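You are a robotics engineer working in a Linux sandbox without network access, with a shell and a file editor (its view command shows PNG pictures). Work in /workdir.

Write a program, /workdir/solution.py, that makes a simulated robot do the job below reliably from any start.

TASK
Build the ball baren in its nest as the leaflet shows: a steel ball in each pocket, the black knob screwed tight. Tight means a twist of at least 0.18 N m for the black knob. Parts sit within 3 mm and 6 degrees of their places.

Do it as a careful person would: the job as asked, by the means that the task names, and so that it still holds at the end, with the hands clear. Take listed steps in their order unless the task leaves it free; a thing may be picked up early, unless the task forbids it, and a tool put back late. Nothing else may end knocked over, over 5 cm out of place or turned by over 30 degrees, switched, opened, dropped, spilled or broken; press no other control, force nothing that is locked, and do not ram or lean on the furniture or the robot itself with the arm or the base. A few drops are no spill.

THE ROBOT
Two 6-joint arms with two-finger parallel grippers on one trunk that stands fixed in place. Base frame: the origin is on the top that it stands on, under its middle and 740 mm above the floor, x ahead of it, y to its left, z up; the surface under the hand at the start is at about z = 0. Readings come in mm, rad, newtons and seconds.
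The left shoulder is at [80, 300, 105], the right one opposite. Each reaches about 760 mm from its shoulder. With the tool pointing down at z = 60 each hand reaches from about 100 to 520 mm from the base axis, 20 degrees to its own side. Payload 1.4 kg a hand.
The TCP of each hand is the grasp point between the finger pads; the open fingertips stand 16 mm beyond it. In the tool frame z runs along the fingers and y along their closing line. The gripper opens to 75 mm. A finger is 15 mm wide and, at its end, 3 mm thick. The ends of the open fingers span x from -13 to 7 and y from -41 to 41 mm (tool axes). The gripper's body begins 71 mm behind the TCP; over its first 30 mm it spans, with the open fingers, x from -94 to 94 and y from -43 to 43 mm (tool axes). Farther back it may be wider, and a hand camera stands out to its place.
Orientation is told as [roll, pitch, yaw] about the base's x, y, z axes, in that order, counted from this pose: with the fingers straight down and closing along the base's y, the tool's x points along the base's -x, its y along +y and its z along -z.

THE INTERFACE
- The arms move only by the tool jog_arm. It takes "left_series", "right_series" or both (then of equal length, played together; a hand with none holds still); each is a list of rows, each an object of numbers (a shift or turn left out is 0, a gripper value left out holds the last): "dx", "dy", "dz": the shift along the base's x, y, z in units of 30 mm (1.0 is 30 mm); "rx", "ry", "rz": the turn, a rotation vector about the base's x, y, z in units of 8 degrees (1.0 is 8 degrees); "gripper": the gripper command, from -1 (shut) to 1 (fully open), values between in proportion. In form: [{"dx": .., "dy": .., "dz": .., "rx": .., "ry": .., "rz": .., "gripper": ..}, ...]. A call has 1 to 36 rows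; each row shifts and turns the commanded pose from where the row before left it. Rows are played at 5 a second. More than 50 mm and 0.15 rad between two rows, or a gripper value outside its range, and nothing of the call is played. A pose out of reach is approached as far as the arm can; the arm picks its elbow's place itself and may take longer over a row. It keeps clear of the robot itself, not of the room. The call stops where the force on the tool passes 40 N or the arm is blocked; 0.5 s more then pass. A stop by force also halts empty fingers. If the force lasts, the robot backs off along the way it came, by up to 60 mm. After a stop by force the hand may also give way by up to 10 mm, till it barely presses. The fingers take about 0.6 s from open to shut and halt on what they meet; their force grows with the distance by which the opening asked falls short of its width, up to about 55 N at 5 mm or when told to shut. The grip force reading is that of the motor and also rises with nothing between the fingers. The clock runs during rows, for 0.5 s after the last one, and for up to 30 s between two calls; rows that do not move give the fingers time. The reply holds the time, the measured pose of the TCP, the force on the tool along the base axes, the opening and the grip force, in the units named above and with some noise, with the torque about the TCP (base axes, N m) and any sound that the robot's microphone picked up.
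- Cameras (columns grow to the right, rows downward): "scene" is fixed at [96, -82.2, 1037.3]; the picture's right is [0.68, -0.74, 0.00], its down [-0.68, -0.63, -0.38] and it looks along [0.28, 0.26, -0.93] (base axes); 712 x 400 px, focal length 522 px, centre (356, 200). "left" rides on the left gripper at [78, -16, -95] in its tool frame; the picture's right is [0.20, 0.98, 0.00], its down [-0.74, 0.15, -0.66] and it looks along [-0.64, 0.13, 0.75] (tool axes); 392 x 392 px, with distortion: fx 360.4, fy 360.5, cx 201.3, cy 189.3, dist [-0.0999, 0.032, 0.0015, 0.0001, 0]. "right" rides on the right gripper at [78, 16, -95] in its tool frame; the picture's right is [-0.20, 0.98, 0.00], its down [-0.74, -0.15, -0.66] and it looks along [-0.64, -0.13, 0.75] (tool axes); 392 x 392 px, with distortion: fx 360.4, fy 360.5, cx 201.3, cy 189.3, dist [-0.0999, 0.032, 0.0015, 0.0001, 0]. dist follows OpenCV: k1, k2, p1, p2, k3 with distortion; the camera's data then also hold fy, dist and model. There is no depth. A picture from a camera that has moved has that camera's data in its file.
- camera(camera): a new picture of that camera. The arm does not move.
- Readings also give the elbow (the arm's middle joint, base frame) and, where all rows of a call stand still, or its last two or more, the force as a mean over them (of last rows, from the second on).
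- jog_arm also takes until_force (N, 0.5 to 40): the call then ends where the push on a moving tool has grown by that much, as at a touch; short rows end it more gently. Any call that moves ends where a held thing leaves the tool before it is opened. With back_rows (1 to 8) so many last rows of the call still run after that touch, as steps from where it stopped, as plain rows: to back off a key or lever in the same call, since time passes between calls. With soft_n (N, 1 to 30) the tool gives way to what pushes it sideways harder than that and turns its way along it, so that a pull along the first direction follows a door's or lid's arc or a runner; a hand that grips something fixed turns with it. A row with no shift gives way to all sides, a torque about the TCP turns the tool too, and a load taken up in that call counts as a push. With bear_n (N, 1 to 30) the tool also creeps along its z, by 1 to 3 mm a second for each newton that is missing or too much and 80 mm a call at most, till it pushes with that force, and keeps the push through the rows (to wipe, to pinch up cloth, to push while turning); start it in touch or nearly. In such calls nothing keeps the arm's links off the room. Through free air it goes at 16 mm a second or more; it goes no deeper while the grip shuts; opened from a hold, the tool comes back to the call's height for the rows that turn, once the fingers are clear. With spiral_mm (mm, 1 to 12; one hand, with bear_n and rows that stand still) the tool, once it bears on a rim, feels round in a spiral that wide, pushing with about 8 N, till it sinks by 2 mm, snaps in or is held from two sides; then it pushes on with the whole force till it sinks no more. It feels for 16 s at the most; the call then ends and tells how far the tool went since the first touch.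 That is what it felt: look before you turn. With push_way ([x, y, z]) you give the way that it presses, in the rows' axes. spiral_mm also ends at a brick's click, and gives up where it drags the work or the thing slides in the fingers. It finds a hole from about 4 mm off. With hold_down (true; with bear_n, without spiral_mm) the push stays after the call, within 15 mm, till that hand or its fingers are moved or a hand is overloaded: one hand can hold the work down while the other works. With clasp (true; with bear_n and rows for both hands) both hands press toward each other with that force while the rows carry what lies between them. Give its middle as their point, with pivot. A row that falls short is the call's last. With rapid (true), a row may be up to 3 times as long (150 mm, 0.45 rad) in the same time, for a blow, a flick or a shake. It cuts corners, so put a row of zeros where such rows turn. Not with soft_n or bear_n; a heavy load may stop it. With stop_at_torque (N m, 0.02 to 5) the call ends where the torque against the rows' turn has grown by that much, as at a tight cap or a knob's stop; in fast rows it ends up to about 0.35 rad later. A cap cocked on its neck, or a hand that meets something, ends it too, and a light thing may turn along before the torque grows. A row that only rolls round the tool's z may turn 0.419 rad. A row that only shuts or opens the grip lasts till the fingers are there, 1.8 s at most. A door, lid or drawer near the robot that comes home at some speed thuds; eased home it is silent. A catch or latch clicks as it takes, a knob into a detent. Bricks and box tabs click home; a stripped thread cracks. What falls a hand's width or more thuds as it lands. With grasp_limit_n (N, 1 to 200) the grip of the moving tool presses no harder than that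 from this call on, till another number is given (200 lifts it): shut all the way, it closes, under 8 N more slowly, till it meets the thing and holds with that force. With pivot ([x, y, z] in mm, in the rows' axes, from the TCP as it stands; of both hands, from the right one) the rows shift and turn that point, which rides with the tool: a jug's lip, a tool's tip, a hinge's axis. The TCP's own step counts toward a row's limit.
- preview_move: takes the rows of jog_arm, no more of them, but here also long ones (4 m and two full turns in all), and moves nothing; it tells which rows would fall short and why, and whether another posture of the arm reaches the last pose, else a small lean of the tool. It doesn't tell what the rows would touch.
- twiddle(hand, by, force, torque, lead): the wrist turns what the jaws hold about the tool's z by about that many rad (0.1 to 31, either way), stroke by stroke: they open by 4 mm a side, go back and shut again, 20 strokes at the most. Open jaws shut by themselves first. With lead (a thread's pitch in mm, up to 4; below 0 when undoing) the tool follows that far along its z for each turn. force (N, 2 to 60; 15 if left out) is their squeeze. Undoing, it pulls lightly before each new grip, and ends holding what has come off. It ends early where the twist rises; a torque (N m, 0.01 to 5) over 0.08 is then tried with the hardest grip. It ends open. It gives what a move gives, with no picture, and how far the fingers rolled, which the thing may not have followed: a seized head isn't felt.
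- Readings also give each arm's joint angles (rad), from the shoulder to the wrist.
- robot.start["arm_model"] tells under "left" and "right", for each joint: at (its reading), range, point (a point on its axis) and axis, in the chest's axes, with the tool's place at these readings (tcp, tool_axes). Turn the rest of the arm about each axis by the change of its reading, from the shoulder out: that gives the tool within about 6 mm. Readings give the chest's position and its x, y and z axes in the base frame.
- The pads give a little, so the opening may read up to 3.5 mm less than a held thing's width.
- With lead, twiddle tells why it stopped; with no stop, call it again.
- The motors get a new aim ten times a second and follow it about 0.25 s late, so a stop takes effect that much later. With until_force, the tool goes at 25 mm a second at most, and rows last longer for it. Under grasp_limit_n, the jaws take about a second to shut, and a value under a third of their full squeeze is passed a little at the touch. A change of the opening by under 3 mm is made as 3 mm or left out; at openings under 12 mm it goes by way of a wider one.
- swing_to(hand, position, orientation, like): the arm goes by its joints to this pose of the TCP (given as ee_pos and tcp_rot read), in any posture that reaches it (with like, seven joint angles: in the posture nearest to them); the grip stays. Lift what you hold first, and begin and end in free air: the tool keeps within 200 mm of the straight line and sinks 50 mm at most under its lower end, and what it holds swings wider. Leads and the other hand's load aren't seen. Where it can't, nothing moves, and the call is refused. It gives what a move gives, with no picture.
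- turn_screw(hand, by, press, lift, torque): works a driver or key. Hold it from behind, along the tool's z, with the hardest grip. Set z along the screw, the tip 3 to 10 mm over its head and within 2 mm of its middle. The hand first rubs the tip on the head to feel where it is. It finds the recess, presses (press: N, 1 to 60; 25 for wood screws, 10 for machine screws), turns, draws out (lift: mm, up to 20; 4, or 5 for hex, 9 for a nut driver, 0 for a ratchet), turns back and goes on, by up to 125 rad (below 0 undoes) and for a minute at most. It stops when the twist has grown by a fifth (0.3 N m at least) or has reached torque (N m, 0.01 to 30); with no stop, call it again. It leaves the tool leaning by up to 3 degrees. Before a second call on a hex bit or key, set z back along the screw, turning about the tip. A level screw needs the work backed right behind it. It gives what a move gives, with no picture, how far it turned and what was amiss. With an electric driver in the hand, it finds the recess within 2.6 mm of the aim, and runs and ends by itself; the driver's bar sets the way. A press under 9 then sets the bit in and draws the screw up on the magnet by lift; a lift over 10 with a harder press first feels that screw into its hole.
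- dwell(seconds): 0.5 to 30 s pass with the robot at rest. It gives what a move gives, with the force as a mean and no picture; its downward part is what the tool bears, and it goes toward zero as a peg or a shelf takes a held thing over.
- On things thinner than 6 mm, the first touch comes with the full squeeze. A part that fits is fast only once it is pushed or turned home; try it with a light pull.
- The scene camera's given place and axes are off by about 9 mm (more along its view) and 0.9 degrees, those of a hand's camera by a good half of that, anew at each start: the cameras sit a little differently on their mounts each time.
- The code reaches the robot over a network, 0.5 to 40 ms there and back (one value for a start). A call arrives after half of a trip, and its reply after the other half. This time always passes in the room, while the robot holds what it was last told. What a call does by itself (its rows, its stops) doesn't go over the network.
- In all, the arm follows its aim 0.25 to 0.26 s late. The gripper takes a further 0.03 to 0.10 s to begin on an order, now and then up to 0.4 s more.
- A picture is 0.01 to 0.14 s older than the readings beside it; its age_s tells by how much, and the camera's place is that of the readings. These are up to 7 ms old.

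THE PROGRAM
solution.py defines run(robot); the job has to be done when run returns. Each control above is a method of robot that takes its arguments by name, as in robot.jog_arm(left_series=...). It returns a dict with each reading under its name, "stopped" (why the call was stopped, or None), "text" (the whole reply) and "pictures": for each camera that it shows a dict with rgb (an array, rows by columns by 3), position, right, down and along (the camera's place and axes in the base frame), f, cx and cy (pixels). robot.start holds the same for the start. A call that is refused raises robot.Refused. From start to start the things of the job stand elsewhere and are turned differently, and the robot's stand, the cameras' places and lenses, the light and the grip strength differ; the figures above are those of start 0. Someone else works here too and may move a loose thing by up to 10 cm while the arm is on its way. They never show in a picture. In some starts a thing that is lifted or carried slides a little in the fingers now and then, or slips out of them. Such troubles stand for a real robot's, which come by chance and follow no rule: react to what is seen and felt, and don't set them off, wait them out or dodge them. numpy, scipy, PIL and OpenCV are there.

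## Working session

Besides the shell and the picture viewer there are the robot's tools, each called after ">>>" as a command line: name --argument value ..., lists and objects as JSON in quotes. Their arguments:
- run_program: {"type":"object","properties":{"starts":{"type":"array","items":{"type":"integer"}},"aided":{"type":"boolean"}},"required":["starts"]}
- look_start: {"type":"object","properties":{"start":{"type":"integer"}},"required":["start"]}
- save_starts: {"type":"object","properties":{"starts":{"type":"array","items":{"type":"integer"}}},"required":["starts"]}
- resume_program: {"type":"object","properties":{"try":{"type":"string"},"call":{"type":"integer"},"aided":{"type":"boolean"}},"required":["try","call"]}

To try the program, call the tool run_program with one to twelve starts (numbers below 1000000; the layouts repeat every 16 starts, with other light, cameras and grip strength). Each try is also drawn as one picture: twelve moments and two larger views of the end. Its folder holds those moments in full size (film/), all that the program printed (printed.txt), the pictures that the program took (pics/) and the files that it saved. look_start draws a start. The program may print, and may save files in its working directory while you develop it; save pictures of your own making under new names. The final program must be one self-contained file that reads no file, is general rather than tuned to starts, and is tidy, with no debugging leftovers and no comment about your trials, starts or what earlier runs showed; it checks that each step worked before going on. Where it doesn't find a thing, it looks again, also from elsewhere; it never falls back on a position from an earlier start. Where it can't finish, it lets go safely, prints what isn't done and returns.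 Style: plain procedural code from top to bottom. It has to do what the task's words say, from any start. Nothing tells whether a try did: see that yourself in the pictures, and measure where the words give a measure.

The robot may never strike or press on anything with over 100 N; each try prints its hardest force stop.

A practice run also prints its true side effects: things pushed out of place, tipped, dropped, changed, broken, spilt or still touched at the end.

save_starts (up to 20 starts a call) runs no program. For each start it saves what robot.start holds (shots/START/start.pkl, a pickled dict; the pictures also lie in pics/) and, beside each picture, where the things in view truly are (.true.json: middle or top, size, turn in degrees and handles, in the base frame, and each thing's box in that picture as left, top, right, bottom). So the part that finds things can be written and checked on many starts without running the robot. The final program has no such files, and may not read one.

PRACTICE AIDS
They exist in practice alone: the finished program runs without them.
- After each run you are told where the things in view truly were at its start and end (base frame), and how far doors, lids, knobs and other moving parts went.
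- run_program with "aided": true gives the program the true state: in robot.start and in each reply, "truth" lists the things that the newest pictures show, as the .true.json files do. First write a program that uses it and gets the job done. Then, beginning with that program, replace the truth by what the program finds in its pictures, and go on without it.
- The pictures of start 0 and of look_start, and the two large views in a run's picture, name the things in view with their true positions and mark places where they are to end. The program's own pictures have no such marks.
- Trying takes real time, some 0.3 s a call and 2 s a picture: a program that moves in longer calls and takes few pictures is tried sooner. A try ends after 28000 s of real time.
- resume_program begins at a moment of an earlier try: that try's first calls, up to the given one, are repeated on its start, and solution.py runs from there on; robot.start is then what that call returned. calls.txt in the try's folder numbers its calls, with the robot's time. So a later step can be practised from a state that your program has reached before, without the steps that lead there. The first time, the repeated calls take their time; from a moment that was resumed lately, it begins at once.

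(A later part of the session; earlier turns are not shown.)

```bash
cd /workdir/dev; wc -l main.py; grep '^def ' main.py | sort | uniq -d; cut -c1-200 ../runs/013_start17/log.txt | head -130
```

```text
1270 main.py
40 fit_arm left n10 0.47 [-0.   0.1  0.8 -0.2 -1.3 -1.6]
69 fit_arm right n10 0.61 [ 0.  -0.6  0.6 -4.6  0.4 -0.4]
77 take_stock disc [371 116  16] t0 s1.07; ring [469 276  12] t19 s1.08; cover [ 396 -226   28] t0 s0.91; collar [164  15   4] t0 s1.13; knob [ 289 -154   24] t0 s0.97; ball [290 350   8] t0 s0.84; ba
mark found 77
81 examine left True ball [289 352   8] t0 s1.03 err [-1.9  2.3 -0. ] t0
86 grasp ball [-0.9  0.  10.3] w15.0
94 read_pockets o.----.-
97 examine left True ball [314 265  17] t0 s1.25 err [-1.7  1.4  0. ] t0
102 grasp ball [-1.2  0.   9.9] w15.0
109 read_pockets oo...--.
112 examine left True ball [324 306  17] t0 s1.28 err [ 0.2  2.7 -0. ] t0
118 grasp ball [-0.5  0.  10. ] w14.6
125 read_pockets ooo....-
131 examine right True ball [173 158   8] t0 s1.30 err [ 1.4  0.5 -0. ] t0
134 settle 3.8
138 settle 5.3
140 grasp ball None w30.3
144 examine right False ball [173 158   8] t0 s1.30 err [ 1.4 -0.5 -0. ] t7
146 examine right True ball [240 261  17] t0 s1.23 err [ 2.6  4.1 -0. ] t0
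150 examine left True ball [239 258  17] t0 s1.21 err [1.  0.3 0. ] t0
156 grasp ball [-1.6  0.   9.7] w18.4
162 settle 2.0
165 read_pockets --oo...-
168 examine left True ball [197 247  17] t0 s1.15 err [-2.2  2.2 -0. ] t1
173 grasp ball [-1.   0.  10.7] w15.0
180 read_pockets ---oo--.
183 examine left True ball [216 152  17] t0 s1.19 err [ 0.6  0.7 -0. ] t1
188 grasp ball [-1.8  0.   9.8] w14.6
195 read_pockets o---oo-.
198 examine left True ball [401 254  17] t0 s1.25 err [-0.1  1.3 -0. ] t1
204 grasp ball [-1.3  0.   9.7] w15.0
212 read_pockets -o---oo-
251 take_stock disc [370 115  16] t0 s1.09; ring [469 276  12] t19 s1.13; cover [ 395 -225   28] t0 s0.92; collar [164  16   4] t0 s1.05; knob [ 289 -153   24] t0 s0.97; ball [172 160   8] t0 s0.84
251 look_again ['disc', 'ring', 'cover', 'collar', 'knob', 'ball']
257 examine left True ball [173 160   8] t0 s1.32 err [ 1.4  1.  -0. ] t7
262 grasp ball [-1.6  0.  11.3] w14.6
269 read_pockets o----o--
272 read_pockets oooooo-o
274 read_pockets -ooooo.o
311 take_stock disc [370 115  16] t0 s1.08; ring [469 276  12] t19 s0.98; cover [ 395 -224   28] t0 s0.94; collar [163  15   4] t0 s1.23; knob [ 290 -153   24] t0 s0.95; ball [ 285 -152   17] t0 s0.41
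311 look_again ['disc', 'ring', 'cover', 'collar', 'knob', 'ball']
315 examine left False ball [ 285 -152   17] t0 s0.41 err [ -11.2 -107.4   -3. ] t16
353 take_stock disc [370 116  16] t0 s1.15; ring [470 276  12] t19 s1.10; cover [ 395 -225   28] t0 s0.95; collar [164  14   4] t0 s1.24; knob [ 289 -154   24] t0 s0.97; ball [370 585   8] t0 s0.37
353 look_again ['disc', 'ring', 'cover', 'collar', 'knob', 'ball']
357 examine left False ball [370 585   8] t0 s0.37 err [ 73.4 564.1 -12. ] t35
395 take_stock disc [370 115  16] t0 s1.08; ring [469 277  12] t19 s1.12; cover [ 395 -223   28] t0 s0.94; collar [163  16   4] t0 s1.04; knob [ 290 -153   24] t0 s1.00; ball [322 -20  31] t0 s0.38
395 look_again ['disc', 'ring', 'cover', 'collar', 'knob', 'ball']
399 examine left True ball [294 -41  31] t0 s1.36 err [-2.4  4.2 11. ] t16
404 play stopped in row 1 (left hand): the held thing left the tool; the commanded pose is now the measured one
406 grasp ball None w29.9
408 examine left True ball [294 -41  31] t0 s1.19 err [-2.5  4.5 11. ] t15
415 settle 2.1
416 play stopped in row 4 (left hand): the held thing left the tool; the commanded pose is now the measured one
418 grasp ball None w29.9
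420 examine left True ball [298 -41  31] t0 s1.17 err [ 2.   4.4 11. ] t15
429 grasp ball None w29.9
431 examine left True ball [295 -42  31] t0 s1.35 err [-2.1  3.  11. ] t16
439 grasp ball None w30.3
443 examine right True ball [292 -50  31] t0 s1.03 err [-4.4 -4.5 11. ] t18
448 examine left True ball [273 -31  31] t0 s1.37 err [-0.7  4.5 11. ] t71
457 grasp ball None w29.9
459 examine left True ball [272 -30  31] t0 s1.32 err [-0.6  4.9 11. ] t72
470 grasp ball None w29.9
472 examine left True ball [288 -47  31] t0 s1.13 err [-7.5 -2.1 11. ] t18
475 examine right True ball [291 -50  31] t0 s1.08 err [-3.8 -5.1 11. ] t18
480 examine left True ball [270 -32  31] t0 s1.36 err [-2.1  2.7 11. ] t75
488 grasp ball None w29.6
490 examine left True ball [297 -40  31] t0 s1.32 err [ 0.4  4.6 11. ] t19
493 examine right True ball [292 -50  31] t0 s1.04 err [-4.3 -4.5 11. ] t19
498 examine left True ball [292 -42  31] t0 s1.31 err [-3.8  3.2 11. ] t19
501 examine right True ball [292 -50  31] t0 s1.01 err [-4.7 -4.5 11. ] t19
506 examine left True ball [271 -32  31] t0 s1.34 err [-2.6  2.6 11. ] t71
515 grasp ball None w30.3
517 examine left True ball [267  -8  31] t0 s1.32 err [ 3.1  2.5 11. ] t33
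523 grasp ball None w30.6
525 examine left True ball [264  -8  31] t0 s1.34 err [ 1.1  3.  11. ] t64
534 grasp ball None w29.9
536 examine left True ball [267  -8  31] t0 s1.35 err [ 3.1  3.  11. ] t64
544 grasp ball None w29.9
```

```bash
cd /workdir; ls; ls dev runs; wc -l dev/*.py; sed -n 1,420p dev/main.py
```

```text
dev
pics
runs
shots
solution.py
start0
dev:
__pycache__
cal.pkl
data.py
devlog.py
exp1.py
exp2.py
exp3.py
exp4.py
exp5.py
exp6.py
fake.py
harness.py
kin.py
main.py
mont.py
resume.txt
t1.py
t10.py
t11.py
t12.py
t13.py
t14.py
t15.py
t16.py
t17.py
t18.py
t19.py
t2.py
t20.py
t21.py
t22.py
t23.py
t3.py
t4.py
t5.py
t6.py
t7.py
t8.py
t9.py
vis.py

runs:
002_start0
003_start0
004_start0
004_start3
005_start1
006_start1
007_start0
007_start6
008_start18
008_start21
008_start23
008_start25
008_start28
008_start30
009_start1
009_start4
010_start4
011_start1
012_start1
013_start17
013_start5
    29 dev/data.py
    41 dev/devlog.py
    54 dev/exp1.py
    62 dev/exp2.py
    22 dev/exp3.py
    47 dev/exp4.py
    12 dev/exp5.py
     7 dev/exp6.py
    29 dev/fake.py
    48 dev/harness.py
    41 dev/kin.py
  1270 dev/main.py
    15 dev/mont.py
    16 dev/t1.py
    40 dev/t10.py
    13 dev/t11.py
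     5 dev/t12.py
    46 dev/t13.py
     9 dev/t14.py
    12 dev/t15.py
    11 dev/t16.py
    13 dev/t17.py
    12 dev/t18.py
    18 dev/t19.py
    23 dev/t2.py
    29 dev/t20.py
     8 dev/t21.py
    21 dev/t22.py
     9 dev/t23.py
    17 dev/t3.py
    26 dev/t4.py
    22 dev/t5.py
    10 dev/t6.py
    12 dev/t7.py
    17 dev/t8.py
    26 dev/t9.py
    87 dev/vis.py
  2179 total
"""Builds the ball baren: eight balls, thrust disc, cushion ring, cover, collar, knob."""
import cv2
import numpy as np
from scipy.optimize import least_squares
from scipy.spatial.transform import Rotation

inv, norm, rad = np.linalg.inv, np.linalg.norm, np.radians
UP = np.array([0.0, 0.0, 1.0])
POINTING_DOWN = np.diag([-1.0, 1.0, -1.0])
TABLE_Z, BOARD_Z, PLATE_Z, STUD_Z = 0.0, 9.0, 23.0, 75.0
POCKET_CIRCLE, BALL_RADIUS = 33.0, 8.0
TIP = 16.0
FINGERTIPS = np.array([-0.5, 0.0, TIP])


class Trouble(Exception):
    """A step that could not be done."""


# ---------------------------------------------------------------- geometry

def turn(vector):
    """Rotation matrices of rotation vectors."""
    vector = np.asarray(vector, float)
    return Rotation.from_rotvec(vector.reshape(-1, 3)).as_matrix().reshape(vector.shape + (3,))


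def turn_vector(matrix):
    return Rotation.from_matrix(matrix.reshape(-1, 3, 3)).as_rotvec().reshape(matrix.shape[:-1])


def frame(rotation=np.eye(3), origin=(0.0, 0.0, 0.0)):
    rotation, origin = np.asarray(rotation, float), np.asarray(origin, float)
    pose = np.zeros(np.broadcast_shapes(rotation.shape[:-2], origin.shape[:-1]) + (4, 4))
    pose[..., :3, :3], pose[..., :3, 3], pose[..., 3, 3] = rotation, origin, 1.0
    return pose


def nudge(six):
    """The pose of a shift (mm) and a rotation vector (degrees)."""
    six = np.asarray(six, float)
    return frame(turn(rad(six[..., 3:])), six[..., :3])


def shifted(pose, shift):
    return frame(origin=shift) @ pose


def place(pose, points):
    return np.asarray(points, float) @ np.swapaxes(pose[..., :3, :3], -1, -2) + pose[..., None, :3, 3]


def unit(vector):
    return vector / (norm(vector, axis=-1, keepdims=True) + 1e-12)


def attitude(yaw, lean, roll=0.0):
    """Tool axes: heading yaw, fingers leaning away from the camera by lean (all in degrees)."""
    angles = np.stack(np.broadcast_arrays(yaw, roll, -np.asarray(lean)), -1).astype(float)
    matrix = Rotation.from_euler('ZXY', angles.reshape(-1, 3), degrees=True).as_matrix()
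    return matrix.reshape(angles.shape + (3,)) @ POINTING_DOWN


def grid(*axes):
    return [a.ravel().astype(float) for a in np.meshgrid(*axes, indexing='ij')]


# ---------------------------------------------------------------- arm model

JOINTS = [0, 1, 3, 4, 5, 6]
OFFSETS, SAG, FOOT, MOUNT = slice(0, 6), slice(6, 12), slice(12, 18), slice(18, 24)
ERROR_SPREAD = np.array([0.7, 0.7, 1, 3, 2, 4, 0.01, 0.7, 0.7, 1.5, 1.5, 0.01,
                         12, 4, 1.5, 0.5, 0.7, 0.5, 6, 6, 9, 0.5, 0.5, 0.5])


def tool_reading(reply, name):
    rotation = Rotation.from_euler('xyz', reply[name + '_tcp_rot']).as_matrix()
    return frame(rotation @ POINTING_DOWN, reply[name + '_ee_pos'])


def camera_reading(picture):
    axes = np.array([picture['right'], picture['down'], picture['along']]).T
    return frame(Rotation.from_matrix(axes).as_matrix(), picture['position'])


def make_arm(start, name):
    model, chest = start['arm_model'][name], np.array(start['chest position'])
    axes = Rotation.from_matrix(np.array(model['tool_axes']).T).as_matrix()
    return {'name': name, 'side': 1 if name == 'left' else -1,
            'at': np.array(model['at'])[JOINTS], 'range': np.array(model['range'])[JOINTS],
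            'points': np.array(model['point'])[JOINTS] + chest, 'axes': unit(np.array(model['axis'])[JOINTS]),
            'tool': frame(axes, np.array(model['tcp']) + chest),
            'mount': inv(tool_reading(start, name)) @ camera_reading(start['pictures'][name]),
            'lens': {k: v for k, v in start['pictures'][name].items() if k != 'rgb'},
            'errors': np.zeros(24), 'plate_views': [], 'finger_view': None, 'opening': 75.0, 'parked': True}


def chain(arm, joints):
    """Tool poses of the ideal arm, with its joints' points and axes."""
    pose, points, axes = frame(origin=np.zeros(joints.shape[:-1] + (3,))), [], []
    for i, (point, axis) in enumerate(zip(arm['points'], arm['axes'])):
        points.append(pose[..., :3, :3] @ point + pose[..., :3, 3])
        axes.append(pose[..., :3, :3] @ axis)
        rotation = turn((joints[..., i] - arm['at'][i])[..., None] * axis)
        pose = pose @ frame(rotation, point - rotation @ point)
    return pose @ arm['tool'], np.stack(points, -2), np.stack(axes, -2)


def true_chain(arm, joints, errors=None):
    """The same for the real arm, whose joints are offset and sag under the hand's weight."""
    errors = arm['errors'] if errors is None else errors
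    pose, points, axes = chain(arm, joints)
    levers = (np.cross(place(pose, [[-40, 0, -130]]) - points, -UP) * axes).sum(-1) / 300
    pose, points, axes = chain(arm, joints + rad(errors[OFFSETS] + errors[SAG] * levers))
    foot = frame(origin=arm['points'][0]) @ nudge(errors[FOOT]) @ frame(origin=-arm['points'][0])
    return foot @ pose, points, axes


def bearing(arm, point):
    away = np.asarray(point)[..., :2] - arm['points'][0][:2]
    return np.degrees(np.arctan2(away[..., 1], away[..., 0]))


def solve(arm, goals, joints=None, margin=0.04):
    """Joint readings for true tool poses, and how far each pose is missed (mm plus degrees)."""
    low, high = arm['range'][:, 0] + margin, arm['range'][:, 1] - margin
    if joints is None:
        heading = rad(bearing(arm, goals[..., :3, 3]))
        roll = (np.arctan2(-goals[..., 0, 1], goals[..., 1, 1]) - heading + np.pi) % (2 * np.pi) - np.pi
        joints = np.zeros(goals.shape[:-2] + (6,)) + arm['at']
        joints[..., 0], joints[..., 3] = heading * np.sign(arm['axes'][0][2]), 1.2
        joints[..., 5] = roll * np.sign(arm['axes'][5][2])
    for _ in range(25):
        joints = np.clip(joints, low, high)
        pose, points, axes = true_chain(arm, joints)
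        miss = np.concatenate([goals[..., :3, 3] - pose[..., :3, 3],
                               40 * turn_vector(goals[..., :3, :3] @ np.swapaxes(pose[..., :3, :3], -1, -2))], -1)
        slopes = np.concatenate([np.cross(axes, pose[..., None, :3, 3] - points), 40 * axes], -1)
        for _ in range(2):
            step = np.linalg.solve(slopes @ np.swapaxes(slopes, -1, -2) + 4 * np.eye(6), slopes @ miss[..., None])[..., 0]
            blocked = ((joints <= low) & (step < 0)) | ((joints >= high) & (step > 0))
            slopes = slopes * ~blocked[..., None]
        if np.abs(step).max() < 1e-4:
            break
        joints = joints + step * np.minimum(1, 0.4 / (np.abs(step).max(-1, keepdims=True) + 1e-9))
    return np.clip(joints, low, high), norm(miss[..., :3], axis=-1) + np.degrees(norm(miss[..., 3:], axis=-1) / 40)


def joints_now(job, arm):
    return np.array(job['reply'][arm['name'] + '_joint angles'])[JOINTS]


def correction(arm, joints, errors=None):
    """What turns a pose that is read at these joints into the true one."""
    return true_chain(arm, joints, errors)[0] @ inv(chain(arm, joints)[0])


def tool_now(job, arm):
    return correction(arm, joints_now(job, arm)) @ tool_reading(job['reply'], arm['name'])


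def width_now(job, arm):
    return job['reply'][arm['name'] + '_grip_width']


def camera_mount(arm):
    return arm['mount'] @ nudge(arm['errors'][MOUNT])


# ---------------------------------------------------------------- motion

def rows_between(poses):
    shifts = np.diff(poses[:, :3, 3], axis=0) / 30
    turns = np.degrees(turn_vector(poses[1:, :3, :3] @ np.swapaxes(poses[:-1, :3, :3], -1, -2))) / 8
    return [dict(zip(('dx', 'dy', 'dz', 'rx', 'ry', 'rz'), map(float, row))) for row in np.hstack([shifts, turns])]


def play(job, arm, rows, **options):
    """Plays rows in as many calls as they need; tells why the arm stopped, if it did."""
    for first in range(0, len(rows), 36):
        job['reply'] = job['robot'].jog_arm(**{arm['name'] + '_series': rows[first:first + 36]}, **options)
        if job['reply']['stopped']:
            break
    return job['reply']['stopped']


def legs(arm, stations, stride):
    """Joint readings along a way through the stations; the height changes evenly on each leg."""
    way = [stations[:1]]
    for a, b in zip(stations[:-1], stations[1:]):
        ends = true_chain(arm, np.array([a, b]))[0]
        length = norm(ends[1, :3, 3] - ends[0, :3, 3])
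        angle = max(norm(turn_vector(ends[1, :3, :3] @ ends[0, :3, :3].T)), np.abs(b - a).max())
        count = int(np.ceil(max(length / stride, angle / min(0.11, stride / 150), 1)))
        share = np.arange(1, count + 1)[:, None] / count
        joints = a + share * (b - a)
        goals = true_chain(arm, joints)[0]
        line = ends[0, :3, 3] + share * (ends[1, :3, 3] - ends[0, :3, 3])
        straight = slice(0, 3) if norm(ends[1, :2, 3] - ends[0, :2, 3]) < 80 else slice(2, 3)
        goals[:, straight, 3] = line[:, straight]
        way.append(solve(arm, goals, joints, margin=0.02)[0])
    return np.concatenate(way)


def follow(job, arm, way, rest=2, **options):
    poses = chain(arm, way)[0]
    poses[0] = tool_reading(job['reply'], arm['name'])
    return play(job, arm, rows_between(poses) + [{}] * rest, **options)


def move(job, arm, goal, stride=10.0, rest=2, **options):
    """A short straight move to a true tool pose."""
    here = joints_now(job, arm)
    way = legs(arm, np.array([here, solve(arm, goal, here, margin=0.02)[0]]), stride)
    return follow(job, arm, way, rest, **options)


def settle(job, arm, goal, tolerance=0.6, tries=5):
    """Corrects for the soft joints till the fingertips are at the goal; returns the miss that is left."""
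    start, asked = place(tool_now(job, arm), [FINGERTIPS])[0], np.zeros(3)
    for attempt in range(tries + 1):
        now = tool_now(job, arm)
        tips = place(now, [FINGERTIPS])[0]
        miss = place(goal, [FINGERTIPS])[0] - tips
        askew = np.degrees(norm(turn_vector(goal[:3, :3] @ now[:3, :3].T)))
        blocked = norm(start + asked - tips) > 5
        if (norm(miss) < tolerance and askew < 2) or blocked or attempt == tries:
            return norm(miss)
        share = 1.0 if askew > 1.2 or norm(miss) > 3 else 0.8
        move(job, arm, goal if askew > 1.2 else shifted(now, share * miss), stride=3, rest=1, until_force=14)
        asked += share * miss


def rise(job, arm, height):
    """Goes straight up till the fingertips are at this height, leaning the hand as far as its reach demands."""
    for _ in range(3):
        now = tool_now(job, arm)
        tips = place(now, [FINGERTIPS])[0]
        if tips[2] > height - 4:
            return
        tips[2] = height
        outward = unit(np.cross(tips - arm['points'][0], UP))
        rotations = turn(np.multiply.outer(rad(np.arange(0, 30, 2.0)), outward)) @ now[:3, :3]
        goals = frame(rotations, tips - rotations @ FINGERTIPS)
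        move(job, arm, goals[np.argmax(solve(arm, goals, np.tile(joints_now(job, arm), (len(goals), 1)))[1] < 0.5)], 6)


def set_opening(job, arm, width):
    if abs(width - arm['opening']) > 0.5:
        arm['opening'] = width
        play(job, arm, [{'gripper': float(np.clip(width / 37.5 - 1, -1, 1))}])


# ---------------------------------------------------------------- cameras and edges

def project(lens, points):
    depth = np.maximum(points[..., 2], 1e-3)
    x, y = np.clip(points[..., 0] / depth, -1.5, 1.5), np.clip(points[..., 1] / depth, -1.5, 1.5)
    k1, k2, p1, p2 = lens.get('dist', np.zeros(5))[:4]
    r2 = x * x + y * y
    scale = 1 + k1 * r2 + k2 * r2 * r2
    return np.stack([lens['f'] * (x * scale + 2 * p1 * x * y + p2 * (r2 + 2 * x * x)) + lens['cx'],
                     lens.get('fy', lens['f']) * (y * scale + p1 * (r2 + 2 * y * y) + 2 * p2 * x * y) + lens['cy']], -1)


def rays(lens, pixels):
    matrix = np.array([[lens['f'], 0, lens['cx']], [0, lens.get('fy', lens['f']), lens['cy']], [0, 0, 1.0]])
    flat = cv2.undistortPoints(np.array(pixels, float).reshape(-1, 1, 2), matrix, np.array(lens.get('dist', np.zeros(5))))
    return unit(np.c_[flat[:, 0], np.ones(len(flat))])


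def pixels_of(view, points):
    return project(view['lens'], place(inv(view['pose']), points))


def on_level(view, pixels, height):
    """Where the pixels' rays meet the level plane at this height."""
    ways = rays(view['lens'], pixels) @ view['pose'][:3, :3].T
    eye = view['pose'][:3, 3]
    return eye + ways * ((height - eye[2]) / np.minimum(ways[:, 2], -1e-3))[:, None]


def sample(image, pixels):
    """The image's values at these pixels, 0 outside it."""
    flat = np.asarray(pixels, np.float32).reshape(-1, 2)
    padded = np.vstack([flat, np.zeros((-len(flat) % 512, 2), np.float32)]).reshape(-1, 512, 2)
    values = cv2.remap(image, padded, None, cv2.INTER_LINEAR, borderMode=cv2.BORDER_CONSTANT)
    return values.reshape((-1,) + image.shape[2:])[:len(flat)].reshape(np.shape(pixels)[:-1] + image.shape[2:])


def make_view(rgb, lens, pose):
    image = cv2.GaussianBlur(rgb.astype(np.float32), (0, 0), 0.8) + 12
    smooth = np.log(cv2.GaussianBlur(image, (0, 0), 1.0))
    gx, gy = (cv2.Sobel(smooth, cv2.CV_32F, *order) / 8 for order in ((1, 0), (0, 1)))
    xx, yy, xy = (gx * gx).sum(2), (gy * gy).sum(2), (gx * gy).sum(2)
    grain = cv2.GaussianBlur(np.dstack([xx - yy, 2 * xy]) / (xx + yy + 0.02 ** 2)[..., None], (0, 0), 1.0)
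    free = np.zeros(rgb.shape[:2], np.float32)
    free[2:-2, 2:-2] = 1
    return {'rgb': rgb, 'image': image, 'grain': grain, 'free': free, 'lens': lens, 'pose': pose}


def look(job, arm):
    """A picture from this hand, with its true pose and the fingers masked out."""
    picture = job['robot'].camera(camera=arm['name'])['pictures'][arm['name']]
    view = make_view(picture['rgb'], arm['lens'], None)
    view.update(arm=arm, joints=joints_now(job, arm), reading=camera_reading(picture), width=width_now(job, arm))
    return posed(arm, view)


def posed(arm, view):
    view['tool'] = correction(arm, view['joints']) @ view['reading'] @ inv(arm['mount'])
    view['pose'] = view['tool'] @ camera_mount(arm)
    mask_fingers(view, arm)
    return view


def ring_edge(radius, height, count=32, middle=(0.0, 0.0)):
    """Edge points: rows of a place and the edge's direction there."""
    angle = (np.arange(count) + 0.5) * 2 * np.pi / count
    cos, sin, zero = np.cos(angle), np.sin(angle), np.zeros(count)
    return np.c_[middle[0] + radius * cos, middle[1] + radius * sin, zero + height, -sin, cos, zero]


def line_edge(a, b, count):
    a, b = np.array(a, float), np.array(b, float)
    share = (np.arange(count)[:, None] + 1) / (count + 1)
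    return np.c_[a + share * (b - a), np.tile(unit(b - a), (count, 1))]


def polygon_edge(sides, apothem, height, count):
    angle = (np.arange(sides + 1) + 0.5) * 2 * np.pi / sides
    corners = np.c_[np.cos(angle), np.sin(angle), 0 * angle] * apothem / np.cos(np.pi / sides) + height * UP
    return np.vstack([line_edge(a, b, count) for a, b in zip(corners[:-1], corners[1:])])


def edge_pixels(view, pose, edges):
    """Pixels of a posed model's edge points, and the edges' normals in the picture."""
    to_camera = inv(view['pose']) @ pose
    pixels = project(view['lens'], place(to_camera, edges[:, :3]))
    along = unit(project(view['lens'], place(to_camera, edges[:, :3] + 0.1 * edges[:, 3:])) - pixels)
    return pixels, np.stack([along[..., 1], -along[..., 0]], -1)


def nearest_edges(view, pixels, normals, reach):
    """How far along each normal the picture has an edge, and how much that edge counts."""
    steps = np.arange(-reach - 1, reach + 1.01, 0.5)
    line = pixels[:, None] + steps[None, :, None] * normals[:, None]
    across = np.c_[-normals[:, 1], normals[:, 0]][:, None]
    profile = sum(sample(view['image'], line + k * across) for k in (-1, 0, 1)) / 3
    slope = norm(profile[:, 2:] - profile[:, :-2], axis=2) / (profile.mean((1, 2))[:, None] + 1)
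    peaks = (slope[:, 1:-1] >= slope[:, :-2]) & (slope[:, 1:-1] > slope[:, 2:]) & (sample(view['free'], line[:, 2:-2]) > 0.9)
    merit = np.minimum(slope[:, 1:-1], 0.15) * peaks * np.exp(-0.5 * (steps[2:-2] / (0.8 * reach)) ** 2)
    best, rows = merit.argmax(1) + 1, np.arange(len(pixels))
    before, peak, after = slope[rows, best - 1], slope[rows, best], slope[rows, best + 1]
    offset = steps[best + 1] + 0.25 * (before - after) / np.minimum(before - 2 * peak + after, -1e-6)
    found = (merit.max(1) > 0.01) & (sample(view['free'], pixels) > 0.9)
    return np.where(found, offset, 0), found * np.minimum(peak / 0.08, 1)


def fit_edges(view, pose, edges_at, spread, reaches=(6, 4, 3, 2, 2, 1.5)):
    """Moves a model onto the picture's edges, held to its pose by spread (mm, degrees).

    Returns the pose and the share of the model's open edge points that the picture confirms."""
    def moved(six):
        return frame(turn(rad(six[..., 3:])) @ pose[:3, :3], pose[:3, 3] + six[..., :3])

    six, hold = np.zeros(6), np.diag(1 / np.square(np.asarray(spread, float)))
    for reach in reaches:
        edges = edges_at(moved(six))
        if len(edges) < 8:
            return pose, 0.0
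        pixels, normals = edge_pixels(view, moved(six), edges)
        offsets, weights = nearest_edges(view, pixels, normals, reach)
        tried = pixels_of(view, place(moved(six + 0.01 * np.eye(6)), edges[:, :3]))
        slopes, step = ((tried - pixels) * normals).sum(-1).T / 0.01, np.zeros(6)
        for _ in range(5):
            weighted = slopes.T * weights / (1 + ((offsets - slopes @ step) / (0.25 * reach)) ** 2)
            step = np.linalg.solve(weighted @ slopes + hold, weighted @ offsets - hold @ six)
        six = six + step
    in_sight = (sample(view['free'], pixels) > 0.9).sum()
    confirmed = (weights * (np.abs(offsets - slopes @ step) < 0.8)).sum()
    return moved(six), confirmed / max(in_sight, 0.4 * len(edges))


def slide_search(view, poses, edges, reach):
    """Slides each of the model's poses across the picture; returns the best match and its score."""
    border = reach + 200
    grain = np.pad(view['grain'] * view['free'][..., None], ((border, border), (border, border), (0, 0)))
    best = (-np.inf, None, None)
    for pose in poses:
        pixels, normals = edge_pixels(view, pose, edges)
        wanted = np.c_[normals[:, 0] ** 2 - normals[:, 1] ** 2, 2 * normals[:, 0] * normals[:, 1]].astype(np.float32)
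        spots = np.clip(np.round(pixels), -199, np.array(view['free'].shape[::-1]) + 198).astype(int) + border
        score = sum(grain[y - reach:y + reach + 1, x - reach:x + reach + 1] @ w for (x, y), w in zip(spots, wanted))
        if score.max() > best[0]:
            best = (score.max(), pose, np.array(np.unravel_index(score.argmax(), score.shape)[::-1]) - reach)
    score, pose, shift = best
    local = inv(view['pose']) @ pose
    swing = np.cross(unit(local[:3, 3]), rays(view['lens'], project(view['lens'], local[:3, 3]) + shift)[0])
    return view['pose'] @ frame(turn(swing)) @ local, score / len(edges)


def nearer_and_farther(view, pose, factors):
    eye = view['pose'][:3, 3]
    return [frame(pose[:3, :3], eye + factor * (pose[:3, 3] - eye)) for factor in factors]


# ---------------------------------------------------------------- fingers

# Corners of a finger in tool axes, y counted outward from its pad: the outer edge from base to tip,
# then across the tip and up the sloping side.
FINGER_OUTLINE = np.array([[5.31, 24.73, -53.0], [5.81, 15.64, -32.0], [5.65, 7.63, -12.53], [5.64, 2.68, 15.14],
                           [5.04, 0.02, 14.63], [-5.86, -0.08, 14.24], [-23.79, 0.33, -5.88], [-49.8, 2.33, -34.0]])


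def finger_points(points, side, width):
    return np.asarray(points, float) * [1, side, 1] + [0, side * width / 2, 0]


def finger_edges(width):
```

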